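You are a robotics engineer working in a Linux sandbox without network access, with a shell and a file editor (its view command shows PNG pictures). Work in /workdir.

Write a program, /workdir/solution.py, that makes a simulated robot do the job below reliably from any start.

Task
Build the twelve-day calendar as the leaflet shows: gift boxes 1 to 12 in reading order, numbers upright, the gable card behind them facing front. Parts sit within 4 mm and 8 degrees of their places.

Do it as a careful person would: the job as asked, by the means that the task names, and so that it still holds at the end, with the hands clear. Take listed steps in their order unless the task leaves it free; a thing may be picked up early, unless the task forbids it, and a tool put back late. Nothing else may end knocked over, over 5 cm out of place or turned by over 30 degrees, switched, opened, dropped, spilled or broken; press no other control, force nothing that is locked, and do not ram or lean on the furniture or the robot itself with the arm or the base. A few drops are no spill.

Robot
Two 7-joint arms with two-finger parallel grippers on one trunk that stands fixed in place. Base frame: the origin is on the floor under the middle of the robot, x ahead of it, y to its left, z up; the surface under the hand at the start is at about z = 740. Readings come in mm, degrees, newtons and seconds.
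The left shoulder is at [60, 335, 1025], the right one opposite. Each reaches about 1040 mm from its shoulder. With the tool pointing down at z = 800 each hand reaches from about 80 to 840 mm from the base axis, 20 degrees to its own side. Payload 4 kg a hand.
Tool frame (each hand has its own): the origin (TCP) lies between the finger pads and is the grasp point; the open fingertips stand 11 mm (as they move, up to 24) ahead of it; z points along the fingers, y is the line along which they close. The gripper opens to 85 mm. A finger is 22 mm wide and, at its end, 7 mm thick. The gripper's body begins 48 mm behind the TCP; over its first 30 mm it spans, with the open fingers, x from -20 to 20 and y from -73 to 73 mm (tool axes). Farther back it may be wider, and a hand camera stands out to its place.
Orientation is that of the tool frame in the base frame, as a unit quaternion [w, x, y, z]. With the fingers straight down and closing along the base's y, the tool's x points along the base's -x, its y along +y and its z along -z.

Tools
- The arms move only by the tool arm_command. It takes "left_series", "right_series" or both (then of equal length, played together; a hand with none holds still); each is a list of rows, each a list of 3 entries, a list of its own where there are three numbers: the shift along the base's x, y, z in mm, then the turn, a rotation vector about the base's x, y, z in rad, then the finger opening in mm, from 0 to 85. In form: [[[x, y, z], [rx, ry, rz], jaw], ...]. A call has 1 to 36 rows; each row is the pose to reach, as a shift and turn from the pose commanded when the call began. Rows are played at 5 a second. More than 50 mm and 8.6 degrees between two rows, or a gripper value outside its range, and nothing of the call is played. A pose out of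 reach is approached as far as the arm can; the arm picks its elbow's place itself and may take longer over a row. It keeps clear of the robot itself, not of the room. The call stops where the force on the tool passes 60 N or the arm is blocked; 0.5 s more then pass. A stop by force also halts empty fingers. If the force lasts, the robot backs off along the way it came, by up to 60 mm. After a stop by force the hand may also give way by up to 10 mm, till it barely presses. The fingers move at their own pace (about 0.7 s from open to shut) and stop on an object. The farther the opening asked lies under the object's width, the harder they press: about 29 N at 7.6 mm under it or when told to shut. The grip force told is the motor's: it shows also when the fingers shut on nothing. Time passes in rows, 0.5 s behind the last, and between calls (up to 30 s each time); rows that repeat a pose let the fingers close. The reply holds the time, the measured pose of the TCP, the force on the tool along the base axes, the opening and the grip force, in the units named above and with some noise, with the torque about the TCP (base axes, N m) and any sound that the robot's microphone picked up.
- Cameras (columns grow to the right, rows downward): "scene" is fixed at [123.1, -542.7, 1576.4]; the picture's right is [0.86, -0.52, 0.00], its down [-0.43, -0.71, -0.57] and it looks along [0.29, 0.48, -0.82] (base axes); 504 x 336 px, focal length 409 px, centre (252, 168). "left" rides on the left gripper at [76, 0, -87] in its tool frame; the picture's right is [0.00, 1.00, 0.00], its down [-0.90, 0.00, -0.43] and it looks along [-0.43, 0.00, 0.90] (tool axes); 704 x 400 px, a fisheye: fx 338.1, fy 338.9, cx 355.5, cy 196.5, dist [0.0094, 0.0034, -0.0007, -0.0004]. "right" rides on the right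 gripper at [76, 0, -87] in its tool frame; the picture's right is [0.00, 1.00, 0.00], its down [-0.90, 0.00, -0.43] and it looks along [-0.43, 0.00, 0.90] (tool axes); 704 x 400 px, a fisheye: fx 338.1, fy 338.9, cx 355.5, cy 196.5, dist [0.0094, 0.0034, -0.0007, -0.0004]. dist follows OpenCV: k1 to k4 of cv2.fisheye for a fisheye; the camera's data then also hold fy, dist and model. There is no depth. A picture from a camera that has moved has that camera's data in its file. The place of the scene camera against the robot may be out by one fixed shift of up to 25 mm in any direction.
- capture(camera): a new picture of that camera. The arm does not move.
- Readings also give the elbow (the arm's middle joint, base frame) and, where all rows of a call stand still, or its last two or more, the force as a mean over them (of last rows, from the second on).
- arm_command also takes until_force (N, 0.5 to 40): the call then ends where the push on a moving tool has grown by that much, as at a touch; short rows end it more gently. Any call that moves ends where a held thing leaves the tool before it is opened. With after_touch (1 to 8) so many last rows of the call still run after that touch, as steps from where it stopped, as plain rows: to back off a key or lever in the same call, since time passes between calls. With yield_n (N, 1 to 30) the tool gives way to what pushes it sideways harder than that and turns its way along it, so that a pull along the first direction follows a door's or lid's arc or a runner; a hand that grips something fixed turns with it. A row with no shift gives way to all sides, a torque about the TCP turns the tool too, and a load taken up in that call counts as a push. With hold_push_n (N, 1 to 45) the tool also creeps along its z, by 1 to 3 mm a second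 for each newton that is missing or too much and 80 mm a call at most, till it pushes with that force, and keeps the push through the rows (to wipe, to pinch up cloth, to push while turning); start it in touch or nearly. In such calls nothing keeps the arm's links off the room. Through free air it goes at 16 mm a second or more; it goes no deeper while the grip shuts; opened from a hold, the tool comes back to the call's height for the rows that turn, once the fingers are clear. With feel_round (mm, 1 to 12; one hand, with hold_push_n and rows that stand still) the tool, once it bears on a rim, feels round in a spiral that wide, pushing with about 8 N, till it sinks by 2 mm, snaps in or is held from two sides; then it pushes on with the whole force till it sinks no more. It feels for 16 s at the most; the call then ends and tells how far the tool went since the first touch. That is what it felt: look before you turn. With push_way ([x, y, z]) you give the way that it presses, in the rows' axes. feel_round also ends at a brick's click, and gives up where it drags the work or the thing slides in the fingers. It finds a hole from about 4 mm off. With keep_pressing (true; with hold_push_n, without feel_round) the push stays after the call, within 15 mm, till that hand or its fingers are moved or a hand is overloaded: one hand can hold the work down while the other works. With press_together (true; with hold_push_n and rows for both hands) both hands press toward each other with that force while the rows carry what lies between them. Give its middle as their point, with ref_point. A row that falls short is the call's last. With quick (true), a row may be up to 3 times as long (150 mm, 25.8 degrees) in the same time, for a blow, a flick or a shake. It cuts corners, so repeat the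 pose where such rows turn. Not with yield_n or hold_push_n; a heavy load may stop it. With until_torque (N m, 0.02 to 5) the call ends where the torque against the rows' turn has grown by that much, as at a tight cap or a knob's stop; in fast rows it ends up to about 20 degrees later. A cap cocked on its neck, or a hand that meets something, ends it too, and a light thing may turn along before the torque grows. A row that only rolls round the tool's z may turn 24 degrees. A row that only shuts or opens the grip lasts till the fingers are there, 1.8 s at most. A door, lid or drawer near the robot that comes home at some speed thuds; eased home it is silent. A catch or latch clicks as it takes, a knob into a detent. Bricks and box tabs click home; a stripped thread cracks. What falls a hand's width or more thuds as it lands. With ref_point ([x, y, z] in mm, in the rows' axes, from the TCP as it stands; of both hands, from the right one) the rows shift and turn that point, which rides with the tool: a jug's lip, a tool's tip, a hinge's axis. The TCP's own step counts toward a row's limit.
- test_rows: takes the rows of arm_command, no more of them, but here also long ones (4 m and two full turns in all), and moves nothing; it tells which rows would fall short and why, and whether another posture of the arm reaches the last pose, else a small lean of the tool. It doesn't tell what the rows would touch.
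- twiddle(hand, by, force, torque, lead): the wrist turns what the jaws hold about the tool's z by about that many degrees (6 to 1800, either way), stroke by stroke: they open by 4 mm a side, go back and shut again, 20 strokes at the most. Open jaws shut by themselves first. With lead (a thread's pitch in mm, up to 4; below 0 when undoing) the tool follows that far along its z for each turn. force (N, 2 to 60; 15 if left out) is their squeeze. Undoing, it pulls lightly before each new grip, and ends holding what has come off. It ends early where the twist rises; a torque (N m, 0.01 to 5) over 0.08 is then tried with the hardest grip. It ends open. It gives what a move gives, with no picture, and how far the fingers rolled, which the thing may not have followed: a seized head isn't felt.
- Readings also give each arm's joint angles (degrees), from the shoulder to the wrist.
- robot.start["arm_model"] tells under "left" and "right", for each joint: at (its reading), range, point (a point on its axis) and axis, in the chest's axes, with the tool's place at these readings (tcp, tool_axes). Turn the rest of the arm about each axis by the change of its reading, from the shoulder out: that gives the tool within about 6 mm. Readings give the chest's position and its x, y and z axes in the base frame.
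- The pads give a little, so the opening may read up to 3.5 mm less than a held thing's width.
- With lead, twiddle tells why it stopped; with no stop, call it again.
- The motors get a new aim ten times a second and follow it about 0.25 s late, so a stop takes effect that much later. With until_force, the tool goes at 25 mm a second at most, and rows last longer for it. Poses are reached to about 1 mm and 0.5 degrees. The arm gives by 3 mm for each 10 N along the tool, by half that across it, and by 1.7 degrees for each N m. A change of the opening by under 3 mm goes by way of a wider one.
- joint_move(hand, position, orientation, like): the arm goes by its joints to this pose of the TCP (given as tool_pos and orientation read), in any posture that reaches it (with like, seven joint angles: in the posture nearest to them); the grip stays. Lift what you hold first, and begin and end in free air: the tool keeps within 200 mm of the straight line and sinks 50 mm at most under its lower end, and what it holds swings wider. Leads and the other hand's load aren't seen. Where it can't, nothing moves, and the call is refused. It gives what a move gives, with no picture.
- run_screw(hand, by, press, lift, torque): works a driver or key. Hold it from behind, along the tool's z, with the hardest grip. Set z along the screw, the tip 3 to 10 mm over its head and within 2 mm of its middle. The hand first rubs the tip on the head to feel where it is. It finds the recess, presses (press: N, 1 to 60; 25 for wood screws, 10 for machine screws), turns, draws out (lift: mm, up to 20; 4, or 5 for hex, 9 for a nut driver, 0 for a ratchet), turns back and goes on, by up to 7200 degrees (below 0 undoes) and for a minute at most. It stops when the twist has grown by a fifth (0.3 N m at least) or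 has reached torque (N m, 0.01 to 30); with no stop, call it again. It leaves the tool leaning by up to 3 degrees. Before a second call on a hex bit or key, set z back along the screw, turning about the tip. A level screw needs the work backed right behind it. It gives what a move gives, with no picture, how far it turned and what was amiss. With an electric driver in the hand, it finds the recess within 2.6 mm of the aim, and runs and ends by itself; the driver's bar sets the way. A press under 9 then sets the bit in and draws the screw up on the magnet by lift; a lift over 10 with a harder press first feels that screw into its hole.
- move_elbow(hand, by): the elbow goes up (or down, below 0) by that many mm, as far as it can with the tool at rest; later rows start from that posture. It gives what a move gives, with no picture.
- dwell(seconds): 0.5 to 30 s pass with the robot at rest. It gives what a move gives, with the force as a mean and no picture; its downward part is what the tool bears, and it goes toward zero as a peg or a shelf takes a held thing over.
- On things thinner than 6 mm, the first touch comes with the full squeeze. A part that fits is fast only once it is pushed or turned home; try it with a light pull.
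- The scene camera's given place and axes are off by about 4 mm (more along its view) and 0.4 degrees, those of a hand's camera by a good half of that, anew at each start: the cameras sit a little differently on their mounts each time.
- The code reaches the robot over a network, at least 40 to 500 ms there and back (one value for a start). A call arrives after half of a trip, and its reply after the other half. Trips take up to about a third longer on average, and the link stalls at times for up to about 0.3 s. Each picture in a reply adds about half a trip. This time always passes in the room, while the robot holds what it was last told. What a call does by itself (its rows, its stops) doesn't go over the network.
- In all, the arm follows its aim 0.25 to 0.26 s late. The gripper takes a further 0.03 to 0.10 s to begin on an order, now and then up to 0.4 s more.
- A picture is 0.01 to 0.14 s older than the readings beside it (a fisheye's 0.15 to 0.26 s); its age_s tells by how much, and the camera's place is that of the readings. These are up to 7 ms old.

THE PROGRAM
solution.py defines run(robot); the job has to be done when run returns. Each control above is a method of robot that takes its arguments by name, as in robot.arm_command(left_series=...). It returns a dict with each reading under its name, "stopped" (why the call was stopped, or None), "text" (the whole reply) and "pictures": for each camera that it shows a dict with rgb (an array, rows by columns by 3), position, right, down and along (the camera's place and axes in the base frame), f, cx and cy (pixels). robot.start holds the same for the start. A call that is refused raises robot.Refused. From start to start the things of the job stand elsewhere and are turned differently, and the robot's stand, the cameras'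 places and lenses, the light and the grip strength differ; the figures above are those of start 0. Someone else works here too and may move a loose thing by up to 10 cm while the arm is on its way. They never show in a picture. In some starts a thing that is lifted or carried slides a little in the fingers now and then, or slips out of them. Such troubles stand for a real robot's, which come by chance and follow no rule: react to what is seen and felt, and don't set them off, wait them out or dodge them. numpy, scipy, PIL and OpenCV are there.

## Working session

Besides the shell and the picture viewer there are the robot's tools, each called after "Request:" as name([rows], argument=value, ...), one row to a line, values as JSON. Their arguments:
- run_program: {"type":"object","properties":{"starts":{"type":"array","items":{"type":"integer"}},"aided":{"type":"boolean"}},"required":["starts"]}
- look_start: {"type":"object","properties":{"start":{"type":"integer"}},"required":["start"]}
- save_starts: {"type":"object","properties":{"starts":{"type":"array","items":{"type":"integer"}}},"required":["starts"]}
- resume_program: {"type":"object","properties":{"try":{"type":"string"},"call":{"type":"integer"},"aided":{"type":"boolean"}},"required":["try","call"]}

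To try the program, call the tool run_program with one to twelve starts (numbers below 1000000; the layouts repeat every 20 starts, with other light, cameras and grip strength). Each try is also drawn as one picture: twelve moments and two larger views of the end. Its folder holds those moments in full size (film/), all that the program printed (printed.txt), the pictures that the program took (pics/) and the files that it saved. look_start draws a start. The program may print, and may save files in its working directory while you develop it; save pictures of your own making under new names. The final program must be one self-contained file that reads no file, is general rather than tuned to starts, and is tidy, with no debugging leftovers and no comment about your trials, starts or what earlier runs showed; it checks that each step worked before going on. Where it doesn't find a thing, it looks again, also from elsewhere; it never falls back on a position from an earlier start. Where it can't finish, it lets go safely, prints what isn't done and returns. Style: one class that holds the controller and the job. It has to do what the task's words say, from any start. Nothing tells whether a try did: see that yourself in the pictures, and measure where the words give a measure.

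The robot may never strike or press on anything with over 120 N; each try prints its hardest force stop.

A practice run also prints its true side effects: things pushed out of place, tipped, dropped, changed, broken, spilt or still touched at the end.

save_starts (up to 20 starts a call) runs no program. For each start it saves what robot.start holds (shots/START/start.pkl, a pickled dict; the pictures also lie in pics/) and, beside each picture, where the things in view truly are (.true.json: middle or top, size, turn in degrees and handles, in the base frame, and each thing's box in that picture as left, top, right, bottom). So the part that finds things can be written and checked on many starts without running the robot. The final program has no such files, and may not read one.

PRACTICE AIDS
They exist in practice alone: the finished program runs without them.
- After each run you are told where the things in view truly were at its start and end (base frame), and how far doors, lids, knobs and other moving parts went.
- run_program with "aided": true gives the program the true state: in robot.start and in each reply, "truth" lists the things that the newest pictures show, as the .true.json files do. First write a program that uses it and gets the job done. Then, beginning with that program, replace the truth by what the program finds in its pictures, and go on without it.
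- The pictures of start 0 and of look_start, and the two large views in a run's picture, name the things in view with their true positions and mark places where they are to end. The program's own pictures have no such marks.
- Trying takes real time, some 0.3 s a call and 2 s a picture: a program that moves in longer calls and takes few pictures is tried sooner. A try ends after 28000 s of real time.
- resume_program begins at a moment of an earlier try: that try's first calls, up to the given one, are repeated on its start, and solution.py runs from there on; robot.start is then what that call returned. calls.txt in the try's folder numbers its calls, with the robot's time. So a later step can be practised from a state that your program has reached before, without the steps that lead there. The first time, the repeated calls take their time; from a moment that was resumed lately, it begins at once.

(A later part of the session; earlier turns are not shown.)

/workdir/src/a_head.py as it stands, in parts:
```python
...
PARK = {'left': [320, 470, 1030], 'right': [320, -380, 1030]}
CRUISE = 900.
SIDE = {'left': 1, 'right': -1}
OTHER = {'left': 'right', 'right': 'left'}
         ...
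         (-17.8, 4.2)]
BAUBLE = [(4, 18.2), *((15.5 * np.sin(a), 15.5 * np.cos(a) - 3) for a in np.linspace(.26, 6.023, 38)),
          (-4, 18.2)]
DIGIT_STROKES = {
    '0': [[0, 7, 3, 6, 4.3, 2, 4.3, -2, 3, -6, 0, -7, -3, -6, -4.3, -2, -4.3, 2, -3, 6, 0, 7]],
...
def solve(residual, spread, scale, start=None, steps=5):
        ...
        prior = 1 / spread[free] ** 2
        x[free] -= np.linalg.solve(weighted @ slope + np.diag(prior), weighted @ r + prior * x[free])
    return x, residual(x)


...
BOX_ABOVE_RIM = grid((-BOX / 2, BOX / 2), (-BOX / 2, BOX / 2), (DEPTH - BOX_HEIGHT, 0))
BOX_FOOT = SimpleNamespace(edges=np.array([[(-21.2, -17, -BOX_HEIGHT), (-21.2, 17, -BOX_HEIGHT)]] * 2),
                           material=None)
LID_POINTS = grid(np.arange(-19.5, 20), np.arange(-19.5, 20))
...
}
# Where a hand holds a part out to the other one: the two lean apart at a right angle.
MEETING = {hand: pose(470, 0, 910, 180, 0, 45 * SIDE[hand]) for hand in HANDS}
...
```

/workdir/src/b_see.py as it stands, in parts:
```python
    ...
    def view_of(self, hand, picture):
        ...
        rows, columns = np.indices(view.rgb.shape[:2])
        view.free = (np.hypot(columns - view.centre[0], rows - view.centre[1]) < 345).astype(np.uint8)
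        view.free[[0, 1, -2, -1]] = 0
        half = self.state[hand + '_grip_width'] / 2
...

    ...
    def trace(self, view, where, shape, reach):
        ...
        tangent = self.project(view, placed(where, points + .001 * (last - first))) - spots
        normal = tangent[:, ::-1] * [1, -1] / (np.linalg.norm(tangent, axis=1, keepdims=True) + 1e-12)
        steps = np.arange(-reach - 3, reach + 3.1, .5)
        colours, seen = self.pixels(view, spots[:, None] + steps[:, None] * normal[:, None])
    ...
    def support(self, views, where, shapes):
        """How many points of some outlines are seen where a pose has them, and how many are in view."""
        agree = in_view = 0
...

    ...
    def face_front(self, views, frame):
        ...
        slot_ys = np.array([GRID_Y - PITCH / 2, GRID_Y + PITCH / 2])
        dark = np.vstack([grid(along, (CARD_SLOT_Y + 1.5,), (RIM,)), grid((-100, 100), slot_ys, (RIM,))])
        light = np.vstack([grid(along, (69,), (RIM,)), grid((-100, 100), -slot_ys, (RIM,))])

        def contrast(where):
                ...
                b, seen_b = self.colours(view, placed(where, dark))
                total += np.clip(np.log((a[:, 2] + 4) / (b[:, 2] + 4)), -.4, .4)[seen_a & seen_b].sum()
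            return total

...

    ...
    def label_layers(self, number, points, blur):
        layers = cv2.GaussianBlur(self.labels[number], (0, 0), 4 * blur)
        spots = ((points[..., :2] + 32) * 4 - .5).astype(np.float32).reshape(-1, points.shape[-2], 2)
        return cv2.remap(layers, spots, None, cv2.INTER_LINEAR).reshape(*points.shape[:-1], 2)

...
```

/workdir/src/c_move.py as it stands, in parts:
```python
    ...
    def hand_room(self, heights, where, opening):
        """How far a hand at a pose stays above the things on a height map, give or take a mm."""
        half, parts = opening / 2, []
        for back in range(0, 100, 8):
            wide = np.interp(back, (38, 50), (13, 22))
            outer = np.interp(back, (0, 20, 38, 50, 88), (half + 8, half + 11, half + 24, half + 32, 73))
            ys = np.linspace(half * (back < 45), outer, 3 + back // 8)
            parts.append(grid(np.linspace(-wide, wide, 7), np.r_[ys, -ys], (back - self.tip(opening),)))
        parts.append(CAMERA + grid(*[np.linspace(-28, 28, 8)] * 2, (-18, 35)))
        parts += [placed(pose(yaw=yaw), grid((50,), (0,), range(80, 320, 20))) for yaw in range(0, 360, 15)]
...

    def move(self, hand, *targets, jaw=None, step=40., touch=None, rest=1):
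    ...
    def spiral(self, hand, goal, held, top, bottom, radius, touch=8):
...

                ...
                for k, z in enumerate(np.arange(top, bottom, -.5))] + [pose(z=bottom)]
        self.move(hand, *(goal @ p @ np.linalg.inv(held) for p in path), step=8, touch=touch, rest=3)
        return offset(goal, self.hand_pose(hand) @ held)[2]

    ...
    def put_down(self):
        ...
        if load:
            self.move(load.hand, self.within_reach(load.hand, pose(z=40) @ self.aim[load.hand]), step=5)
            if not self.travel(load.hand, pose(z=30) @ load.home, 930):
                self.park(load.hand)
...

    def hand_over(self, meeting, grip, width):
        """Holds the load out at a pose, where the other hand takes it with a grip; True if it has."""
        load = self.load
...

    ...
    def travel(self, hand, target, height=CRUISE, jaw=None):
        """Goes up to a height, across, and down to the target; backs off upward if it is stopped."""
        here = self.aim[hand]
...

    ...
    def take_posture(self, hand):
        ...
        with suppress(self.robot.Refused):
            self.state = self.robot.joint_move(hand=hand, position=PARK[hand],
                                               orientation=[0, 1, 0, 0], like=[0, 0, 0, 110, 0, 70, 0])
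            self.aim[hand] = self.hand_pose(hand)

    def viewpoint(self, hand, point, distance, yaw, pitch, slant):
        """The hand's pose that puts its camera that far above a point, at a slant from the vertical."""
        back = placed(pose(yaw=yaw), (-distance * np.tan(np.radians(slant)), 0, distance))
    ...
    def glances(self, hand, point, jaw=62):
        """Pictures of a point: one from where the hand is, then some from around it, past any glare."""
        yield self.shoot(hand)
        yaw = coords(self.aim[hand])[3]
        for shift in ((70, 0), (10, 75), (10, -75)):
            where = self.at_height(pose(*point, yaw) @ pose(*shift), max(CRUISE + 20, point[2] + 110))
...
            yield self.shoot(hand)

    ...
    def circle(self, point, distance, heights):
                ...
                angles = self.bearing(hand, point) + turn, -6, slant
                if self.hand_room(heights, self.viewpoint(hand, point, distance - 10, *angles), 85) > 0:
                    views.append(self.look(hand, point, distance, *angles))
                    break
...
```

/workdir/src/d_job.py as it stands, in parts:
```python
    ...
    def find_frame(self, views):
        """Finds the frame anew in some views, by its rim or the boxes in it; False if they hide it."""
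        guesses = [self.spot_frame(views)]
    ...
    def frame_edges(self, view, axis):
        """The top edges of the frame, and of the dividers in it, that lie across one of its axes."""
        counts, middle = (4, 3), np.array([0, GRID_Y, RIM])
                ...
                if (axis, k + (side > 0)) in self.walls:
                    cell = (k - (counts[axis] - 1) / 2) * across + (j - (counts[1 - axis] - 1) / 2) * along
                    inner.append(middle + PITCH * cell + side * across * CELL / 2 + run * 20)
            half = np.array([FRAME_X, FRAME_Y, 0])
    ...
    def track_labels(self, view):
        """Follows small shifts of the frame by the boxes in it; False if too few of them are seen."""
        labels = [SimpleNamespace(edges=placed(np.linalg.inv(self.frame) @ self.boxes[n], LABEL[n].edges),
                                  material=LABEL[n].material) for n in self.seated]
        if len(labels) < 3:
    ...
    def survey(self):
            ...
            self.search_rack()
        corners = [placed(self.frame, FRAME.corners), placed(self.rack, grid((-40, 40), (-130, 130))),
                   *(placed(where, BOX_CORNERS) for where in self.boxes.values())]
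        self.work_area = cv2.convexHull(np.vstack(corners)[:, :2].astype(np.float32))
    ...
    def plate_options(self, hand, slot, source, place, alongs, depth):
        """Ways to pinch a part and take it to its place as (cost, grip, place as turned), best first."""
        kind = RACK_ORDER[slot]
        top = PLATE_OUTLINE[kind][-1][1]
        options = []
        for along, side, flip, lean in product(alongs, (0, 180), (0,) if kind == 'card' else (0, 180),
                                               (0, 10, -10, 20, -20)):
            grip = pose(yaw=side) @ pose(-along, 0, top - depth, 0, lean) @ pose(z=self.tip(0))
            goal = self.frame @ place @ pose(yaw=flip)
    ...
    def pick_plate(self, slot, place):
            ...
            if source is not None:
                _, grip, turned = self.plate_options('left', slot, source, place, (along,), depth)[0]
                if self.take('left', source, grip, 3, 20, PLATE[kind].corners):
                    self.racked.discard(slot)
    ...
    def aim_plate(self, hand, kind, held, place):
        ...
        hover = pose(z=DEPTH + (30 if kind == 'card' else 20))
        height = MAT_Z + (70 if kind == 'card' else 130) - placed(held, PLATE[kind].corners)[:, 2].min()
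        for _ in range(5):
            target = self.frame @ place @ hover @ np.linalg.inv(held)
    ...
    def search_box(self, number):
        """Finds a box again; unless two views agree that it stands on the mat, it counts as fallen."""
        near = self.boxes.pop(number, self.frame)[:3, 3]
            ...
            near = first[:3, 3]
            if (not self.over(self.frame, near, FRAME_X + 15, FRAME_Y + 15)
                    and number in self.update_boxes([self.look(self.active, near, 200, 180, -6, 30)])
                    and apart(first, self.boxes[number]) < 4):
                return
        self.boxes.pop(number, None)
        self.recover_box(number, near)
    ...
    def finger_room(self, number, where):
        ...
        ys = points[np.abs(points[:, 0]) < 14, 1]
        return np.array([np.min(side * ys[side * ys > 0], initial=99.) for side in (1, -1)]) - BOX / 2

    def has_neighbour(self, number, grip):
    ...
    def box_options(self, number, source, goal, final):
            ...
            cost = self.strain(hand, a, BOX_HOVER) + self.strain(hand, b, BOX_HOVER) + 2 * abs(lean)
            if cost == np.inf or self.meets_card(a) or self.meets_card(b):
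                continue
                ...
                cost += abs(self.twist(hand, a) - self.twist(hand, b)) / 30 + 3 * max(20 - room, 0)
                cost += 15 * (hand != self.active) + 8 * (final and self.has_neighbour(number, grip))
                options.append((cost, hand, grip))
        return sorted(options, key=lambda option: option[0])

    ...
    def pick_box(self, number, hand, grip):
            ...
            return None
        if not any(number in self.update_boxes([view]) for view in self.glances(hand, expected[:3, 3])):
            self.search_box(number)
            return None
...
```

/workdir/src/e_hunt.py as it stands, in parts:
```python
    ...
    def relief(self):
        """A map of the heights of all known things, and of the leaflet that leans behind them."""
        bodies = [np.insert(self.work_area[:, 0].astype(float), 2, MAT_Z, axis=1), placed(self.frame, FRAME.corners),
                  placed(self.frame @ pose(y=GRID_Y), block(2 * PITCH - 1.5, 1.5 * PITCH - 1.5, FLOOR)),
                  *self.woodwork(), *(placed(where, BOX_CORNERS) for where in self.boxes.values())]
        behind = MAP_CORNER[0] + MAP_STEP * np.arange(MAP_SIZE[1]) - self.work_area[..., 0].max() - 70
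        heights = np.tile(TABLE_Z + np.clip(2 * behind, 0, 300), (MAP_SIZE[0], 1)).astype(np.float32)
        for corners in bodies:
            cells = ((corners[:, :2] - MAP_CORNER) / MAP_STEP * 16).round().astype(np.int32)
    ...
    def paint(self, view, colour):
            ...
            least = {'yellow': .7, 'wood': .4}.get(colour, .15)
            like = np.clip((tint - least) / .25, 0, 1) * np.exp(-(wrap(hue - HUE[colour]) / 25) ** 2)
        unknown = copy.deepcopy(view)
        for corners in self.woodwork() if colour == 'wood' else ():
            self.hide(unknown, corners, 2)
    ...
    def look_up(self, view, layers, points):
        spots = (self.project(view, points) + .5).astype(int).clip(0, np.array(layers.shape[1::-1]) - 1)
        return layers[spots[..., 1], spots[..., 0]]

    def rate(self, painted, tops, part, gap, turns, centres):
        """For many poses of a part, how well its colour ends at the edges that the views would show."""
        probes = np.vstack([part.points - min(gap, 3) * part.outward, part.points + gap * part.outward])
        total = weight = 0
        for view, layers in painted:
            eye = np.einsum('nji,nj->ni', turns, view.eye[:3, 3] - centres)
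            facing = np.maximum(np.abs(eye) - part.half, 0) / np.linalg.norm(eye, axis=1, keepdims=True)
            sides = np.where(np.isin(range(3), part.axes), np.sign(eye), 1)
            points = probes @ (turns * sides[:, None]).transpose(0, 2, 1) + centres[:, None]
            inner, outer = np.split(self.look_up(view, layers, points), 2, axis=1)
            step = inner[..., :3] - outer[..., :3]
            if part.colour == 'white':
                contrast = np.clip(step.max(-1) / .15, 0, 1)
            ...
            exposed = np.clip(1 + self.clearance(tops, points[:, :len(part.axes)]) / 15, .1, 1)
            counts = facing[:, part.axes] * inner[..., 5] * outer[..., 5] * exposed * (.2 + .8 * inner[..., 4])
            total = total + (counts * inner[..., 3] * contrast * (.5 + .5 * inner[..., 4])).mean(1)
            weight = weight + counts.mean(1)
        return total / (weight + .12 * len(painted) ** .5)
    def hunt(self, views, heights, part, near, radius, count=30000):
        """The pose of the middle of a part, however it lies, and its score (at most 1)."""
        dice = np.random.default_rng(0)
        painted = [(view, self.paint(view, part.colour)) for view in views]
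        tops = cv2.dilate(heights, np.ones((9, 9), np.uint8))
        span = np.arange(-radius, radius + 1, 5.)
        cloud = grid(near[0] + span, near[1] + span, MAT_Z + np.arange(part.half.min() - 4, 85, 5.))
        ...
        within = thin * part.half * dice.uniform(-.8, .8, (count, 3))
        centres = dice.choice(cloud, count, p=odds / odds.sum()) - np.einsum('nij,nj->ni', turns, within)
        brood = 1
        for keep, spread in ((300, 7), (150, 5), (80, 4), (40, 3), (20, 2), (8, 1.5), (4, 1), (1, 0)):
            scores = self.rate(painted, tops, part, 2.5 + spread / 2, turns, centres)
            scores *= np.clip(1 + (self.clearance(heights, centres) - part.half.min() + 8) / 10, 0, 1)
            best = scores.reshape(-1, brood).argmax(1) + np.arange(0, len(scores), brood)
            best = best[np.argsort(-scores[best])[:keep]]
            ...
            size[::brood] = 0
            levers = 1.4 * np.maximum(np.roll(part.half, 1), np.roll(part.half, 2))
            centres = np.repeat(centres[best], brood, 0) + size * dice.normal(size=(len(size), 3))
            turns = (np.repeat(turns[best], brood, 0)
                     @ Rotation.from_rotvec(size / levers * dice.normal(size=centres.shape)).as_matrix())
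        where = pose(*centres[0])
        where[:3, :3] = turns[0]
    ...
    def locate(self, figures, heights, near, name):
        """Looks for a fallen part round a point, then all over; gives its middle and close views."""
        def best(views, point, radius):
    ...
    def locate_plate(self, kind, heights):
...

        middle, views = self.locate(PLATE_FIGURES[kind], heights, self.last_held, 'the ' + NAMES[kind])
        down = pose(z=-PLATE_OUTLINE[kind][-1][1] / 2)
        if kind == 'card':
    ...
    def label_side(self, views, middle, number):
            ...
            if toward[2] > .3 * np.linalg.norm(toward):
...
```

```bash
cd /workdir && cp -r src dev/src_v6 && cat > dev/ed.py <<'E'
def sub(p,*pairs):
    p='/workdir/src/'+p; s=open(p).read()
    for a,b in pairs:
        assert s.count(a)==1,(p,a,s.count(a))
        s=s.replace(a,b)
    open(p,'w').write(s)
E
cd dev && python3 - <<'E'
from ed import sub
sub('a_head.py',
('''BAUBLE = [(4, 18.2), *((15.5 * np.sin(a), 15.5 * np.cos(a) - 3) for a in np.linspace(.26, 6.023, 38)),
          (-4, 18.2)]''','''BAUBLE = [(4, 18.2),
          *((15.5 * np.sin(a), 15.5 * np.cos(a) - 3) for a in np.linspace(.26, 6.023, 38)),
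          (-4, 18.2)]'''),
('''        x[free] -= np.linalg.solve(weighted @ slope + np.diag(prior), weighted @ r + prior * x[free])
''','''        gradient = weighted @ r + prior * x[free]
        x[free] -= np.linalg.solve(weighted @ slope + np.diag(prior), gradient)
'''),
('''BOX_FOOT = SimpleNamespace(edges=np.array([[(-21.2, -17, -BOX_HEIGHT), (-21.2, 17, -BOX_HEIGHT)]] * 2),
                           material=None)''','''BOX_FOOT = SimpleNamespace(edges=np.array([grid((-21.2,), (-17, 17), (-BOX_HEIGHT,))] * 2),
                           material=None)'''))
sub('b_see.py',
('''        view.free = (np.hypot(columns - view.centre[0], rows - view.centre[1]) < 345).astype(np.uint8)
''','''        in_lens = np.hypot(columns - view.centre[0], rows - view.centre[1]) < 345
        view.free = in_lens.astype(np.uint8)
'''),
('''        normal = tangent[:, ::-1] * [1, -1] / (np.linalg.norm(tangent, axis=1, keepdims=True) + 1e-12)
''','''        tangent /= np.linalg.norm(tangent, axis=1, keepdims=True) + 1e-12
        normal = tangent[:, ::-1] * [1, -1]
'''),
('"""How many points of some outlines are seen where a pose has them, and how many are in view."""','"""How many points of some outlines agree with a pose, and how many are in view."""'),
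('''        dark = np.vstack([grid(along, (CARD_SLOT_Y + 1.5,), (RIM,)), grid((-100, 100), slot_ys, (RIM,))])
''','''        dark = np.vstack([grid(along, (CARD_SLOT_Y + 1.5,), (RIM,)),
                          grid((-100, 100), slot_ys, (RIM,))])
'''),
('''                total += np.clip(np.log((a[:, 2] + 4) / (b[:, 2] + 4)), -.4, .4)[seen_a & seen_b].sum()
''','''                step = np.log((a[:, 2] + 4) / (b[:, 2] + 4))
                total += np.clip(step, -.4, .4)[seen_a & seen_b].sum()
'''),
('''        spots = ((points[..., :2] + 32) * 4 - .5).astype(np.float32).reshape(-1, points.shape[-2], 2)
''','''        spots = np.float32((points[..., :2] + 32) * 4 - .5).reshape(-1, points.shape[-2], 2)
'''))
sub('c_move.py',
('''        half, parts = opening / 2, []
        for back in range(0, 100, 8):
            wide = np.interp(back, (38, 50), (13, 22))
            outer = np.interp(back, (0, 20, 38, 50, 88), (half + 8, half + 11, half + 24, half + 32, 73))
            ys = np.linspace(half * (back < 45), outer, 3 + back // 8)
            parts.append(grid(np.linspace(-wide, wide, 7), np.r_[ys, -ys], (back - self.tip(opening),)))
        parts.append(CAMERA + grid(*[np.linspace(-28, 28, 8)] * 2, (-18, 35)))
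        parts += [placed(pose(yaw=yaw), grid((50,), (0,), range(80, 320, 20))) for yaw in range(0, 360, 15)]
        return self.clearance(heights, placed(where, np.vstack(parts))).min() + 1
''','''        half, parts = opening / 2, [HAND_BODY]
        for back in range(0, 100, 8):
            xs = np.linspace(-1, 1, 7) * np.interp(back, (38, 50), (13, 22))
            outer = np.interp(back, (0, 20, 38, 50, 88), (*(half + np.array([8, 11, 24, 32])), 73))
            ys = np.linspace(half * (back < 45), outer, 3 + back // 8)
            parts.append(grid(xs, np.r_[ys, -ys], (back - self.tip(opening),)))
        return self.clearance(heights, placed(where, np.vstack(parts))).min() + 1
'''),
('''        self.move(hand, *(goal @ p @ np.linalg.inv(held) for p in path), step=8, touch=touch, rest=3)
''','''        grip = np.linalg.inv(held)
        self.move(hand, *(goal @ p @ grip for p in path), step=8, touch=touch, rest=3)
'''),
('''            self.move(load.hand, self.within_reach(load.hand, pose(z=40) @ self.aim[load.hand]), step=5)
''','''            raised = self.within_reach(load.hand, pose(z=40) @ self.aim[load.hand])
            self.move(load.hand, raised, step=5)
'''),
('"""Holds the load out at a pose, where the other hand takes it with a grip; True if it has."""','"""Holds the load out at a pose for the other hand to grip; True if that hand has it."""'),
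('"""Goes up to a height, across, and down to the target; backs off upward if it is stopped."""','"""Goes up to a height, across, and down to the target; backs off if it is stopped."""'),
('''            self.state = self.robot.joint_move(hand=hand, position=PARK[hand],
                                               orientation=[0, 1, 0, 0], like=[0, 0, 0, 110, 0, 70, 0])
''','''            self.state = self.robot.joint_move(hand=hand, position=PARK[hand],
                                               orientation=[0, 1, 0, 0], like=PARK_JOINTS)
'''),
('''"""The hand's pose that puts its camera that far above a point, at a slant from the vertical."""''','''"""The hand's pose that puts its camera that far above a point, seen at a slant."""'''),
('"""Pictures of a point: one from where the hand is, then some from around it, past any glare."""','"""Pictures of a point: from where the hand is, then from around it, past any glare."""'),
('''        yaw = coords(self.aim[hand])[3]
        for shift in ((70, 0), (10, 75), (10, -75)):
            where = self.at_height(pose(*point, yaw) @ pose(*shift), max(CRUISE + 20, point[2] + 110))
            self.travel(hand, self.within_reach(hand, where), jaw=jaw)
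''','''        above = pose(*point[:2], max(CRUISE + 20, point[2] + 110), coords(self.aim[hand])[3])
        for shift in ((70, 0), (10, 75), (10, -75)):
            self.travel(hand, self.within_reach(hand, above @ pose(*shift)), jaw=jaw)
'''),
('''                if self.hand_room(heights, self.viewpoint(hand, point, distance - 10, *angles), 85) > 0:
''','''                lower = self.viewpoint(hand, point, distance - 10, *angles)
                if self.hand_room(heights, lower, 85) > 0:
'''))
sub('a_head.py',
("CRUISE = 900.\n","PARK_JOINTS = [0, 0, 0, 110, 0, 70, 0]\nCRUISE = 900.\n"),
("# Where a hand holds a part out","# Points on a hand's camera and wrist.\nHAND_BODY = np.vstack([CAMERA + grid(*[np.linspace(-28, 28, 8)] * 2, (-18, 35)),\n                       *(placed(pose(yaw=yaw), grid((50,), (0,), range(80, 320, 20)))\n                         for yaw in range(0, 360, 15))])\n# Where a hand holds a part out"))
sub('d_job.py',
('"""Finds the frame anew in some views, by its rim or the boxes in it; False if they hide it."""','"""Finds the frame anew by its rim or the boxes in it; False if the views hide it."""'),
('"""The top edges of the frame, and of the dividers in it, that lie across one of its axes."""','"""The top edges of the frame and its dividers that lie across one of its axes."""'),
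('''                    cell = (k - (counts[axis] - 1) / 2) * across + (j - (counts[1 - axis] - 1) / 2) * along
''','''                    cell = ((k - (counts[axis] - 1) / 2) * across
                            + (j - (counts[1 - axis] - 1) / 2) * along)
'''),
('"""Follows small shifts of the frame by the boxes in it; False if too few of them are seen."""','"""Follows small shifts of the frame by the boxes in it; False if too few are seen."""'),
('''        labels = [SimpleNamespace(edges=placed(np.linalg.inv(self.frame) @ self.boxes[n], LABEL[n].edges),
''','''        to_frame = np.linalg.inv(self.frame)
        labels = [SimpleNamespace(edges=placed(to_frame @ self.boxes[n], LABEL[n].edges),
'''),
('''        corners = [placed(self.frame, FRAME.corners), placed(self.rack, grid((-40, 40), (-130, 130))),
''','''        corners = [placed(self.frame, FRAME.corners), placed(self.rack, block(RACK_X, 130, 0)),
'''),
('"""Ways to pinch a part and take it to its place as (cost, grip, place as turned), best first."""','"""Ways to pinch a part and set it in as (cost, grip, place as turned), best first."""'),
('''        options = []
        for along, side, flip, lean in product(alongs, (0, 180), (0,) if kind == 'card' else (0, 180),
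                                               (0, 10, -10, 20, -20)):
''','''        flips = (0,) if kind == 'card' else (0, 180)
        options = []
        for along, side, flip, lean in product(alongs, (0, 180), flips, (0, 10, -10, 20, -20)):
'''),
('''                _, grip, turned = self.plate_options('left', slot, source, place, (along,), depth)[0]
''','''                _, grip, turned = self.plate_options('left', slot, source, place, [along], depth)[0]
'''),
('''        height = MAT_Z + (70 if kind == 'card' else 130) - placed(held, PLATE[kind].corners)[:, 2].min()
''','''        lowest = placed(held, PLATE[kind].corners)[:, 2].min()
        height = MAT_Z + (70 if kind == 'card' else 130) - lowest
'''),
('"""Finds a box again; unless two views agree that it stands on the mat, it counts as fallen."""','"""Finds a box again; it counts as fallen unless two views show it standing on the mat."""'),
('''            if (not self.over(self.frame, near, FRAME_X + 15, FRAME_Y + 15)
                    and number in self.update_boxes([self.look(self.active, near, 200, 180, -6, 30)])
                    and apart(first, self.boxes[number]) < 4):
                return
''','''            if not self.over(self.frame, near, FRAME_X + 15, FRAME_Y + 15):
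                found = self.update_boxes([self.look(self.active, near, 200, 180, -6, 30)])
                if number in found and apart(first, self.boxes[number]) < 4:
                    return
'''),
('''        return np.array([np.min(side * ys[side * ys > 0], initial=99.) for side in (1, -1)]) - BOX / 2
''','''        return np.array([np.min(y[y > 0], initial=99.) for y in (ys, -ys)]) - BOX / 2
'''),
('''                cost += 15 * (hand != self.active) + 8 * (final and self.has_neighbour(number, grip))
''','''                cost += 15 * (hand != self.active)
                cost += 8 * (final and self.has_neighbour(number, grip))
'''),
('''        if not any(number in self.update_boxes([view]) for view in self.glances(hand, expected[:3, 3])):
''','''        views = self.glances(hand, expected[:3, 3])
        if not any(number in self.update_boxes([view]) for view in views):
'''))
sub('e_hunt.py',
('''        bodies = [np.insert(self.work_area[:, 0].astype(float), 2, MAT_Z, axis=1), placed(self.frame, FRAME.corners),
                  placed(self.frame @ pose(y=GRID_Y), block(2 * PITCH - 1.5, 1.5 * PITCH - 1.5, FLOOR)),
                  *self.woodwork(), *(placed(where, BOX_CORNERS) for where in self.boxes.values())]
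        behind = MAP_CORNER[0] + MAP_STEP * np.arange(MAP_SIZE[1]) - self.work_area[..., 0].max() - 70
        heights = np.tile(TABLE_Z + np.clip(2 * behind, 0, 300), (MAP_SIZE[0], 1)).astype(np.float32)
''','''        mat = np.insert(self.work_area[:, 0].astype(float), 2, MAT_Z, axis=1)
        hollow = block(2 * PITCH - 1.5, 1.5 * PITCH - 1.5, FLOOR) + (0, GRID_Y, 0)
        bodies = [mat, placed(self.frame, FRAME.corners), placed(self.frame, hollow),
                  *self.woodwork(), *(placed(where, BOX_CORNERS) for where in self.boxes.values())]
        behind = MAP_CORNER[0] + MAP_STEP * np.arange(MAP_SIZE[1]) - mat[:, 0].max() - 70
        heights = np.tile(np.float32(TABLE_Z + np.clip(2 * behind, 0, 300)), (MAP_SIZE[0], 1))
'''),
('''            like = np.clip((tint - least) / .25, 0, 1) * np.exp(-(wrap(hue - HUE[colour]) / 25) ** 2)
''','''            like = np.clip((tint - least) / .25, 0, 1)
            like *= np.exp(-(wrap(hue - HUE[colour]) / 25) ** 2)
'''),
('''        spots = (self.project(view, points) + .5).astype(int).clip(0, np.array(layers.shape[1::-1]) - 1)
''','''        spots = (self.project(view, points) + .5).astype(int)
        spots = spots.clip(0, np.array(layers.shape[1::-1]) - 1)
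'''),
('"""For many poses of a part, how well its colour ends at the edges that the views would show."""','"""For many poses of a part, how well its colour ends at the edges that would be seen."""'),
('''        probes = np.vstack([part.points - min(gap, 3) * part.outward, part.points + gap * part.outward])
''','''        probes = np.vstack([part.points + shift * part.outward for shift in (-min(gap, 3), gap)])
'''),
('''            facing = np.maximum(np.abs(eye) - part.half, 0) / np.linalg.norm(eye, axis=1, keepdims=True)
''','''            facing = np.maximum(np.abs(eye) - part.half, 0) / np.linalg.norm(eye, axis=1)[:, None]
'''),
('''            step = inner[..., :3] - outer[..., :3]
''','''            like, novel, seen = np.moveaxis(inner[..., 3:], -1, 0)
            step = inner[..., :3] - outer[..., :3]
'''),
('''            counts = facing[:, part.axes] * inner[..., 5] * outer[..., 5] * exposed * (.2 + .8 * inner[..., 4])
            total = total + (counts * inner[..., 3] * contrast * (.5 + .5 * inner[..., 4])).mean(1)
''','''            counts = facing[:, part.axes] * seen * outer[..., 5] * exposed * (.2 + .8 * novel)
            total = total + (counts * like * contrast * (.5 + .5 * novel)).mean(1)
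'''),
('''        centres = dice.choice(cloud, count, p=odds / odds.sum()) - np.einsum('nij,nj->ni', turns, within)
        brood = 1
        for keep, spread in ((300, 7), (150, 5), (80, 4), (40, 3), (20, 2), (8, 1.5), (4, 1), (1, 0)):
''','''        centres = dice.choice(cloud, count, p=odds / odds.sum())
        centres -= np.einsum('nij,nj->ni', turns, within)
        levers = 1.4 * np.maximum(np.roll(part.half, 1), np.roll(part.half, 2))
        brood = 1
        for keep, spread in zip((300, 150, 80, 40, 20, 8, 4, 1), (7, 5, 4, 3, 2, 1.5, 1, 0)):
'''),
('''            scores *= np.clip(1 + (self.clearance(heights, centres) - part.half.min() + 8) / 10, 0, 1)
''','''            sunk = part.half.min() - self.clearance(heights, centres)
            scores *= np.clip(1 + (8 - sunk) / 10, 0, 1)
'''),
('''            levers = 1.4 * np.maximum(np.roll(part.half, 1), np.roll(part.half, 2))
            centres = np.repeat(centres[best], brood, 0) + size * dice.normal(size=(len(size), 3))
            turns = (np.repeat(turns[best], brood, 0)
                     @ Rotation.from_rotvec(size / levers * dice.normal(size=centres.shape)).as_matrix())
''','''            centres = np.repeat(centres[best], brood, 0) + size * dice.normal(size=(len(size), 3))
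            wobble = Rotation.from_rotvec(size / levers * dice.normal(size=centres.shape))
            turns = np.repeat(turns[best], brood, 0) @ wobble.as_matrix()
'''),
('''        """The pose of the middle of a part, however it lies, and its score (at most 1)."""
''','''        """The pose of the middle of a part, however it lies, and its score (at most 1).

        Poses are drawn where the views show its colour, and the best are bred in narrowing steps.
        """
'''),
('"""Looks for a fallen part round a point, then all over; gives its middle and close views."""','"""Looks for a fallen part near a point, then all over; gives its middle and close views."""'),
('''        middle, views = self.locate(PLATE_FIGURES[kind], heights, self.last_held, 'the ' + NAMES[kind])
''','''        name = 'the ' + NAMES[kind]
        middle, views = self.locate(PLATE_FIGURES[kind], heights, self.last_held, name)
'''),
('''"""A fallen box's middle, turned so that z points out of its label; unseen, that lies below."""''','''"""A fallen box's middle with z out of its label, which lies below if no view shows it."""'''),
('''                lid, _ = self.fit_outline([view], lid, [LABEL[number]], (2, 2, FIXED, 2, FIXED, FIXED), (5, 2))
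''','''                lid, _ = self.fit_outline([view], lid, [LABEL[number]],
                                          (2, 2, FIXED, 2, FIXED, FIXED), (5, 2))
'''))
sub('f_rescue.py',
('''        pinches = self.plate_options(hand, slot, source, place, PINCH_ALONG[kind], PINCH_DEPTH[kind])
''','''        pinches = self.plate_options(hand, slot, source, place, PINCH_ALONG[kind],
                                     PINCH_DEPTH[kind])
'''),
('''"""Grips across a lying part's width, skewed against its face: cost, grip, width, opening."""''','''"""Grips across a lying part, skewed against its face, as (cost, grip, width, opening)."""'''),
('''        for hand, side, lean, opening in product(HANDS, CUBE_TURNS, (0, 14, -14, 28, -28), (60, 53)):
''','''        sides = [side for side in CUBE_TURNS if tilt(middle @ side) < 55]
        for hand, side, lean, opening in product(HANDS, sides, (0, 14, -14, 28, -28), (60, 53)):
'''),
("if tilt(middle @ side) > 55 or cost == np.inf or","if cost == np.inf or"))
E
cd ..; awk 'length>100 {print FILENAME":"FNR": "$0}' src/*.py; cat src/*.py > solution.py; python3 - <<'E'
import ast,re
src=open('/workdir/solution.py').read(); t=ast.parse(src)
names=[n.id for a in t.body if isinstance(a,ast.Assign) for tg in a.targets for n in ast.walk(tg) if isinstance(n,ast.Name)]
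names+=[n.name for n in ast.walk(t) if isinstance(n,ast.FunctionDef)]
print([n for n in names if len(re.findall(r'\b'+n+r'\b',src))<2])
attrs=set(re.findall(r'self\.(\w+)',src)); print([a for a in attrs if a not in names and not re.search(r'self\.'+a+r'\b[^=\n]* = ',src)])
E
cd dev; python3 t25.py 2>&1 | sed 's/\. / /g; s/  */ /g' | cut -c1-120 | head -5; sed -n 1,40p t23.py
```

```text
['__init__']
[]
021_start23 the short divider lies where the fingers cannot grip it
0.7s
021_start26 378 cost 27 left [-55 -17 15 0 0 90.] w 30 44 at [611 133 798 -92 9 1.] room 17.6 [525 12 922 180 0 45.] [44
021_start26 378 cost 27 left [-37 -17 15 0 0 90.] w 30 44 at [610 115 795 -92 9 1.] room 14.6 [507 12 922 180 0 45.] [44
021_start26 378 cost 28 left [ 37 -17 15 0 0 90.] w 30 44 at [608 43 783 -92 9 1.] room 2.6 [433 12 922 180 0 45.] [495 
from cases import *
from pcases import crop
from t22 import draw_block
def junk(c, T, n):
    for k, t in enumerate(T[:9], 1):
        if k != n and (k not in c.boxes or apart(c.boxes[k], pose(*t['centre'])) > 20):
            c.boxes[100 + k] = pose(*t['centre'][:2], t['foot_top_z'][1] - 8 * (10 < t['tilt'] < 80), t['yaw']); c.boxes.pop(k, None)
    c.boxes = dict(sorted(c.boxes.items(), key=lambda kv: kv[1][2, 3]))
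def one(case):
    run, n, ps = case
    c, views, T, L = load_case(run, n, ps); t = T[n - 1]; junk(c, T, n); true = np.array(t['centre']); c.boxes.pop(n,None)
    H = c.relief(); t0 = time.time(); v=views[4:]
    w1, s1 = c.hunt(v, H, BOX_FIGURE[n], true+[60,50,0], 200)
    w2, s2 = c.hunt(v, H, BOX_FIGURE[n], true + [8, -8, 0], 45); t1=time.time()
    m=c.label_side(v,w2,n); t2=time.time()
    o=c.fallen_box_options(m,H); b=min(o,key=lambda x:x[0]) if o else None
    c.boxes[n]=pose(*true[:2],true[2]+60); H2=cv2.dilate(c.relief(),np.ones((9,9),np.uint8)); H2=np.where(H2>true[2]+55,H2,H)
    w0,s0=c.hunt(v,H2,BOX_FIGURE[n],true,200)
    print(run[4:], n, BOX_COLOUR[n], 'tilt', t['tilt'], 'wide', (w1[:3, 3] - true).round(), '%.2f' % s1, 'fine', (w2[:3, 3] - true).round(), '%.2f' % s2,'false %.2f'%s0, 'tilt %.0f'%tilt(m), 'dyaw %.0f'%wrap(coords(m)[3]-t['yaw']), '%.1fs %.1fs %.1fs' % (t1 - t0,t2-t1, time.time() - t2), len(o), b and (round(b[0]),b[1],*b[3:]), 'BAD' * int(np.linalg.norm(w1[:3, 3] - true) > 20),'TILT'*int(abs(tilt(m)-t['tilt'])>8), flush=True)
    ims = []
    for x in v[::2]:
        im = img(x, False); draw_block(c, x, im, w2, (22, 22, 22)); ims.append(crop(c, x, im, true, 70))
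    return np.hstack(ims)
if __name__ == '__main__':
    from multiprocessing import Pool
    mont(Pool(2).map(one, box_cases(), 1), '/workdir/view/m.png', 5, 1, .8)
```

```bash
cd /workdir/dev && sed -i 's/o=c.fallen_box_options(m,H); b=min(o,key=lambda x:x\[0\]) if o else None/o=list(c.fallen_box_plans(m,H)); b=min(o,key=lambda x:x.cost) if o else None/; s/b and (round(b\[0\]),b\[1\],\*b\[3:\])/b and (round(b.cost),b.hand,b.opening,b.roll)/' t23.py && timeout 560 python3 t23.py 2>&1 | sed 's/\. / /g; s/  */ /g' | cut -c1-170; cd ..; cat > dev/x_boxes.py <<'E'
_DROP = [2, 4, 7, 9, 11]
E
cat src/*.py dev/harness.py dev/drop.py dev/x_boxes.py > solution.py; python3 -m py_compile solution.py
```

```text
start40 4 teal tilt 0 wide [-1 0 2.] 0.55 fine [-0 1 2.] 0.56 false 0.29 tilt 1 dyaw 1 6.6s 0.2s 3.2s 46 (-120, 'right', 60, None) 
start40 1 red tilt 36 wide [-2 0 1.] 0.62 fine [-1 1 2.] 0.62 false 0.31 tilt 36 dyaw -2 6.9s 0.1s 3.5s 76 (-102, 'left', 60, None) 
start41 1 red tilt 50 wide [-1 1 2.] 0.62 fine [-0 1 1.] 0.62 false 0.36 tilt 50 dyaw 1 6.2s 0.1s 3.4s 34 (-95, 'left', 60, None) 
start40 7 teal tilt 90 wide [-0 -0 1.] 0.68 fine [-0 -0 1.] 0.68 false 0.28 tilt 90 dyaw -28 6.6s 0.2s 3.5s 12 (-95, 'right', 60, 0) 
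start41 3 yellow tilt 0 wide [-1 1 2.] 0.61 fine [-1 1 2.] 0.61 false 0.32 tilt 1 dyaw -4 6.5s 0.2s 3.2s 62 (-119, 'left', 60, None) 
start41 4 teal tilt 90 wide [-0 -0 2.] 0.56 fine [-0 -0 2.] 0.56 false 0.32 tilt 91 dyaw 131 6.6s 0.2s 3.3s 41 (-99, 'right', 60, -90) 
start42 2 green tilt 0 wide [-0 -0 1.] 0.54 fine [ 0 -0 1.] 0.54 false 0.38 tilt 2 dyaw 2 6.5s 0.2s 3.6s 44 (-119, 'left', 60, None) 
start42 5 purple tilt 0 wide [-0 -0 2.] 0.55 fine [ 0 -1 2.] 0.55 false 0.20 tilt 2 dyaw 1 6.6s 0.2s 3.7s 52 (-119, 'left', 60, None) 
start42 8 purple tilt 42 wide [-1 -0 1.] 0.55 fine [-1 -1 1.] 0.55 false 0.33 tilt 44 dyaw -2 6.5s 0.2s 3.6s 30 (-98, 'right', 60, None) 
start45 1 red tilt 41 wide [ 0 -0 2.] 0.61 fine [-0 0 1.] 0.61 false 0.35 tilt 41 dyaw -1 6.5s 0.2s 3.6s 36 (-99, 'right', 60, None) 
start45 2 green tilt 0 wide [ 1 -1 1.] 0.51 fine [ 0 -1 1.] 0.52 false 0.15 tilt 1 dyaw -0 6.7s 0.2s 3.3s 46 (-119, 'right', 60, None) 
start45 3 yellow tilt 0 wide [ 0 -1 1.] 0.58 fine [ 0 -1 1.] 0.59 false 0.29 tilt 2 dyaw -1 6.6s 0.2s 3.4s 52 (-119, 'left', 60, None) 
start45 4 teal tilt 90 wide [1 0 1.] 0.58 fine [ 1 -0 1.] 0.58 false 0.30 tilt 176 dyaw 107 6.5s 0.2s 3.3s 0 None TILT
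start46 2 green tilt 44 wide [1 0 0.] 0.57 fine [ 0 0 -0.] 0.57 false 0.29 tilt 44 dyaw 1 6.5s 0.1s 3.3s 14 (-98, 'left', 60, None) 
start46 6 white tilt 0 wide [-1 0 1.] 0.54 fine [-1 1 0.] 0.54 false 0.36 tilt 2 dyaw 3 6.8s 0.2s 3.4s 68 (-119, 'left', 60, None) 
start46 4 teal tilt 90 wide [-0 1 0.] 0.60 fine [-0 1 0.] 0.60 false 0.29 tilt 91 dyaw 1 7.0s 0.2s 3.5s 31 (-99, 'right', 60, 0) 
start46 9 white tilt 90 wide [-1 1 -0.] 0.56 fine [-1 1 -0.] 0.56 false 0.30 tilt 90 dyaw -4 6.6s 0.2s 3.3s 72 (-99, 'left', 60, 0) 
start49 2 green tilt 0 wide [ 0 -1 1.] 0.55 fine [-0 -0 1.] 0.55 false 0.29 tilt 2 dyaw 2 6.8s 0.2s 3.2s 76 (-119, 'left', 60, None) 
start49 3 yellow tilt 45 wide [ 0 1 -1.] 0.59 fine [ 0 1 -1.] 0.59 false 0.29 tilt 50 dyaw -0 6.5s 0.1s 3.5s 69 (-95, 'left', 60, None) 
start49 7 teal tilt 90 wide [-0 -1 1.] 0.62 fine [-1 -0 1.] 0.61 false 0.16 tilt 89 dyaw 59 6.5s 0.2s 3.6s 32 (-85, 'right', 53, -90) 
start49 8 purple tilt 39 wide [-1 -1 2.] 0.54 fine [-1 -2 1.] 0.54 false 0.15 tilt 38 dyaw -0 6.5s 0.1s 3.3s 48 (-101, 'right', 60, None) 
start50 2 green tilt 0 wide [ 0 -0 0.] 0.62 fine [ 0 -0 0.] 0.62 false 0.39 tilt 1 dyaw -1 6.4s 0.2s 3.2s 76 (-120, 'left', 60, None) 
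start50 4 teal tilt 34 wide [ 0 -0 1.] 0.63 fine [-0 1 1.] 0.63 false 0.18 tilt 33 dyaw 1 6.4s 0.2s 3.3s 16 (-94, 'left', 60, None) 
start50 6 white tilt 58 wide [-0 2 2.] 0.57 fine [-0 1 2.] 0.57 false 0.35 tilt 59 dyaw 0 6.5s 0.1s 3.4s 0 None 
start50 9 white tilt 90 wide [-1 1 0.] 0.54 fine [-1 1 0.] 0.54 false 0.37 tilt 90 dyaw -5 6.5s 0.2s 3.4s 68 (-99, 'left', 60, -90) 
start53 1 red tilt 48 wide [-0 0 2.] 0.58 fine [-0 -0 2.] 0.57 false 0.30 tilt 48 dyaw 3 6.4s 0.2s 3.3s 80 (-96, 'left', 60, None) 
start56 2 green tilt 48 wide [ 1 -1 -1.] 0.59 fine [ 1 -1 -0.] 0.59 false 0.23 tilt 48 dyaw 1 6.9s 0.2s 3.6s 45 (-89, 'right', 60, None) 
start56 1 red tilt 0 wide [ 1 0 -0.] 0.72 fine [ 1 0 -0.] 0.72 false 0.31 tilt 0 dyaw -1 7.0s 0.2s 3.6s 44 (-120, 'right', 60, None) 
start56 6 white tilt 0 wide [-0 1 1.] 0.63 fine [0 1 0.] 0.63 false 0.37 tilt 1 dyaw 0 6.6s 0.2s 3.2s 64 (-120, 'left', 60, None) 
start56 4 teal tilt 90 wide [ 2 2 -0.] 0.61 fine [ 1 2 -0.] 0.60 false 0.26 tilt 91 dyaw -1 6.8s 0.2s 3.4s 8 (-98, 'left', 60, 90) 
start56 8 purple tilt 57 wide [ 1 2 -0.] 0.63 fine [2 2 0.] 0.62 false 0.17 tilt 55 dyaw 1 6.6s 0.1s 3.4s 10 (-83, 'left', 60, None) 
start56 9 white tilt 0 wide [-0 -0 1.] 0.52 fine [-0 -0 0.] 0.52 false 0.39 tilt 1 dyaw 2 6.5s 0.2s 3.2s 44 (-119, 'right', 60, None) 
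start57 1 red tilt 0 wide [0 0 0.] 0.65 fine [ 0 -0 0.] 0.65 false 0.28 tilt 2 dyaw 2 6.6s 0.2s 3.6s 60 (-119, 'left', 60, None) 
start57 2 green tilt 90 wide [ 1 -1 1.] 0.59 fine [ 1 -1 1.] 0.59 false 0.30 tilt 177 dyaw 8 6.7s 0.2s 3.5s 4 (26, 'left', 53, None) TILT
start57 6 white tilt 75 wide [ 2 -1 -1.] 0.55 fine [ 2 -2 -2.] 0.55 false 0.38 tilt 78 dyaw -11 6.6s 0.2s 3.5s 70 (-91, 'left', 60, -90) 
start57 4 teal tilt 90 wide [-0 0 1.] 0.68 fine [0 0 1.] 0.68 false 0.33 tilt 89 dyaw 59 6.6s 0.2s 3.7s 62 (-100, 'left', 60, -90) 
start57 8 purple tilt 90 wide [1 0 1.] 0.52 fine [1 0 1.] 0.52 false 0.23 tilt 91 dyaw -0 6.6s 0.2s 3.4s 42 (-99, 'left', 60, 0) 
start57 9 white tilt 0 wide [2 1 0.] 0.50 fine [1 1 1.] 0.50 false 0.37 tilt 4 dyaw -4 6.6s 0.2s 3.4s 34 (-118, 'left', 60, None) 
```

Request:
run_program(starts=[24,31,32,35], aided=true)

```text
start 24: the program ran to its end; ended at 1268 s after 630 calls; force stops 0; side effects: none; picture: runs/022_start24/film.png
truly, at the start (base frame, mm): calendar frame middle [532.0, 9.0, 764.0], turned 164.0 degrees; long divider middle [517.0, 281.0, 773.0], turned -91.0 degrees; long divider middle [567.0, 281.0, 773.0], turned -91.0 degrees; short divider middle [367.0, 284.0, 773.0], turned -91.0 degrees; short divider middle [417.0, 283.0, 773.0], turned -91.0 degrees; short divider middle [467.0, 282.0, 773.0], turned -91.0 degrees; gable card middle [617.0, 280.0, 812.0], turned -91.0 degrees; gift box middle [600.0, -230.0, 769.0], turned -96.0 degrees; gift box middle [439.0, -308.0, 769.0], turned -91.0 degrees; gift box middle [369.0, -109.0, 769.0], turned 88.0 degrees; gift box middle [520.0, -229.0, 769.0], turned -92.0 degrees; gift box middle [356.0, -171.0, 769.0], turned -87.0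 degrees; gift box middle [441.0, -148.0, 769.0], turned -93.0 degrees; gift box middle [599.0, -310.0, 769.0], turned -178.0 degrees; gift box middle [519.0, -309.0, 769.0], turned -94.0 degrees; gift box middle [440.0, -228.0, 769.0], turned -89.0 degrees
truly, at the end (base frame, mm): calendar frame middle [534.0, 9.0, 764.0], turned 164.0 degrees; long divider middle [529.0, -9.0, 767.0], turned 164.0 degrees; long divider middle [543.0, 38.0, 767.0], turned 164.0 degrees; short divider middle [488.0, 28.0, 767.0], turned -106.0 degrees; short divider middle [536.0, 14.0, 767.0], turned -106.0 degrees; short divider middle [583.0, 1.0, 767.0], turned -106.0 degrees; gable card middle [513.0, -65.0, 806.0], turned 164.0 degrees; gift box middle [593.0, -53.0, 775.0], turned 164.0 degrees; gift box middle [546.0, -39.0, 775.0], turned 164.0 degrees; gift box middle [498.0, -27.0, 775.0], turned 165.0 degrees; gift box middle [452.0, -13.0, 775.0], turned 164.0 degrees; gift box middle [607.0, -5.0, 775.0], turned 164.0 degrees; gift box middle [559.0, 7.0, 775.0], turned 166.0 degrees; gift box middle [512.0, 21.0, 775.0], turned 164.0 degrees; gift box middle [465.0, 35.0, 775.0], turned 164.0 degrees; gift box middle [620.0, 41.0, 775.0], turned 164.0 degrees
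The calendar is built.

start 31: the program ran to its end; ended at 1541 s after 753 calls; force stops 0; side effects: none; picture: runs/022_start31/film.png
truly, at the start (base frame, mm): calendar frame middle [487.0, -54.0, 764.0], turned -85.0 degrees; long divider middle [451.0, 204.0, 773.0], turned -89.0 degrees; long divider middle [501.0, 205.0, 773.0], turned -89.0 degrees; short divider middle [301.0, 202.0, 773.0], turned -89.0 degrees; short divider middle [351.0, 203.0, 773.0], turned -89.0 degrees; short divider middle [401.0, 203.0, 773.0], turned -89.0 degrees; gable card middle [551.0, 205.0, 812.0], turned -89.0 degrees; gift box middle [548.0, -305.0, 769.0], turned -94.0 degrees; gift box middle [389.0, -387.0, 769.0], turned -89.0 degrees; gift box middle [305.0, -164.0, 769.0], turned 81.0 degrees; gift box middle [468.0, -306.0, 769.0], turned -90.0 degrees; gift box middle [303.0, -253.0, 769.0], turned -85.0 degrees; gift box middle [387.0, -227.0, 769.0], turned -91.0 degrees; gift box middle [568.0, -383.0, 769.0], turned 115.0 degrees; gift box middle [454.0, -370.0, 769.0], turned -111.0 degrees; gift box middle [388.0, -307.0, 769.0], turned -87.0 degrees
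truly, at the end (base frame, mm): calendar frame middle [488.0, -56.0, 764.0], turned -85.0 degrees; long divider middle [507.0, -54.0, 767.0], turned -85.0 degrees; long divider middle [458.0, -58.0, 767.0], turned -85.0 degrees; short divider middle [486.0, -105.0, 767.0], turned 5.0 degrees; short divider middle [483.0, -56.0, 767.0], turned -175.0 degrees; short divider middle [478.0, -7.0, 767.0], turned -175.0 degrees; gable card middle [565.0, -50.0, 806.0], turned -85.0 degrees; gift box middle [525.0, 22.0, 775.0], turned -85.0 degrees; gift box middle [529.0, -26.0, 775.0], turned -85.0 degrees; gift box middle [534.0, -76.0, 775.0], turned -85.0 degrees; gift box middle [538.0, -125.0, 775.0], turned -85.0 degrees; gift box middle [476.0, 17.0, 775.0], turned -85.0 degrees; gift box middle [480.0, -32.0, 775.0], turned -85.0 degrees; gift box middle [484.0, -80.0, 775.0], turned -87.0 degrees; gift box middle [488.0, -128.0, 775.0], turned -85.0 degrees; gift box middle [427.0, 13.0, 775.0], turned -85.0 degrees
solution.py:1857: UserWarning: Gimbal lock detected. Setting third angle to zero since it is not possible to uniquely determine all angles.
  print('#%d %.0fs' % (_G.calls, self.state['clock']), *[_fmt(x) for x in a], file=_out, flush=True)
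The calendar is built.

start 32: the program ran to its end; ended at 1623 s after 858 calls; force stops 0; side effects: none; picture: runs/022_start32/film.png
truly, at the start (base frame, mm): calendar frame middle [581.0, 73.0, 764.0], turned -92.0 degrees; long divider middle [573.0, 328.0, 773.0], turned -92.0 degrees; long divider middle [623.0, 327.0, 773.0], turned -92.0 degrees; short divider middle [423.0, 333.0, 773.0], turned -92.0 degrees; short divider middle [473.0, 331.0, 773.0], turned -92.0 degrees; short divider middle [523.0, 330.0, 773.0], turned -92.0 degrees; gable card middle [672.0, 326.0, 812.0], turned -92.0 degrees; gift box middle [648.0, -184.0, 769.0], turned -97.0 degrees; gift box middle [473.0, -251.0, 769.0], turned 11.0 degrees; gift box middle [406.0, -9.0, 769.0], turned -11.0 degrees; gift box middle [568.0, -182.0, 769.0], turned -93.0 degrees; gift box middle [405.0, -122.0, 769.0], turned -88.0 degrees; gift box middle [471.0, -82.0, 769.0], turned -178.0 degrees; gift box middle [646.0, -264.0, 769.0], turned -179.0 degrees; gift box middle [566.0, -262.0, 769.0], turned -95.0 degrees; gift box middle [488.0, -180.0, 769.0], turned -90.0 degrees
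truly, at the end (base frame, mm): calendar frame middle [581.0, 71.0, 764.0], turned -91.0 degrees; long divider middle [600.0, 70.0, 767.0], turned -91.0 degrees; long divider middle [551.0, 71.0, 767.0], turned -91.0 degrees; short divider middle [574.0, 21.0, 767.0], turned 179.0 degrees; short divider middle [575.0, 71.0, 767.0], turned 178.0 degrees; short divider middle [576.0, 120.0, 767.0], turned 179.0 degrees; gable card middle [658.0, 69.0, 806.0], turned -91.0 degrees; gift box middle [625.0, 144.0, 775.0], turned -91.0 degrees; gift box middle [624.0, 94.0, 775.0], turned -91.0 degrees; gift box middle [624.0, 46.0, 775.0], turned -92.0 degrees; gift box middle [623.0, -4.0, 775.0], turned -91.0 degrees; gift box middle [576.0, 144.0, 775.0], turned -91.0 degrees; gift box middle [576.0, 96.0, 775.0], turned -89.0 degrees; gift box middle [576.0, 46.0, 775.0], turned -92.0 degrees; gift box middle [575.0, -3.0, 775.0], turned -91.0 degrees; gift box middle [528.0, 146.0, 775.0], turned -94.0 degrees
Trouble: box 4 lies where the fingers cannot grip it.
Trouble: box 7 lies where the fingers cannot grip it.
solution.py:1857: UserWarning: Gimbal lock detected. Setting third angle to zero since it is not possible to uniquely determine all angles.
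  print('#%d %.0fs' % (_G.calls, self.state['clock']), *[_fmt(x) for x in a], file=_out, flush=True)
The calendar is built.

start 35: the program ran to its end; ended at 1390 s after 705 calls; force stops 0; side effects: none; picture: runs/022_start35/film.png
truly, at the start (base frame, mm): calendar frame middle [559.0, 123.0, 764.0], turned -2.0 degrees; long divider middle [501.0, 355.0, 773.0], turned -90.0 degrees; long divider middle [551.0, 355.0, 773.0], turned -90.0 degrees; short divider middle [351.0, 356.0, 773.0], turned -90.0 degrees; short divider middle [401.0, 356.0, 773.0], turned -90.0 degrees; short divider middle [451.0, 356.0, 773.0], turned -90.0 degrees; gable card middle [601.0, 355.0, 812.0], turned -90.0 degrees; gift box middle [590.0, -155.0, 769.0], turned -95.0 degrees; gift box middle [430.0, -234.0, 769.0], turned -90.0 degrees; gift box middle [345.0, 41.0, 769.0], turned 5.0 degrees; gift box middle [510.0, -155.0, 769.0], turned -91.0 degrees; gift box middle [327.0, -84.0, 769.0], turned 46.0 degrees; gift box middle [436.0, -86.0, 769.0], turned 102.0 degrees; gift box middle [590.0, -235.0, 769.0], turned -177.0 degrees; gift box middle [516.0, -224.0, 769.0], turned -177.0 degrees; gift box middle [430.0, -154.0, 769.0], turned -88.0 degrees
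truly, at the end (base frame, mm): calendar frame middle [559.0, 124.0, 764.0], turned -2.0 degrees; long divider middle [559.0, 143.0, 767.0], turned 178.0 degrees; long divider middle [558.0, 94.0, 767.0], turned 178.0 degrees; short divider middle [608.0, 117.0, 767.0], turned -92.0 degrees; short divider middle [558.0, 118.0, 767.0], turned -92.0 degrees; short divider middle [509.0, 120.0, 767.0], turned -92.0 degrees; gable card middle [561.0, 201.0, 806.0], turned -2.0 degrees; gift box middle [487.0, 170.0, 775.0], turned -2.0 degrees; gift box middle [536.0, 169.0, 775.0], turned -2.0 degrees; gift box middle [585.0, 167.0, 775.0], turned -2.0 degrees; gift box middle [633.0, 165.0, 775.0], turned -2.0 degrees; gift box middle [484.0, 122.0, 775.0], turned -2.0 degrees; gift box middle [533.0, 119.0, 775.0], turned -1.0 degrees; gift box middle [582.0, 118.0, 775.0], turned 1.0 degrees; gift box middle [632.0, 115.0, 775.0], turned -2.0 degrees; gift box middle [484.0, 72.0, 775.0], turned -2.0 degrees
The calendar is built.
```

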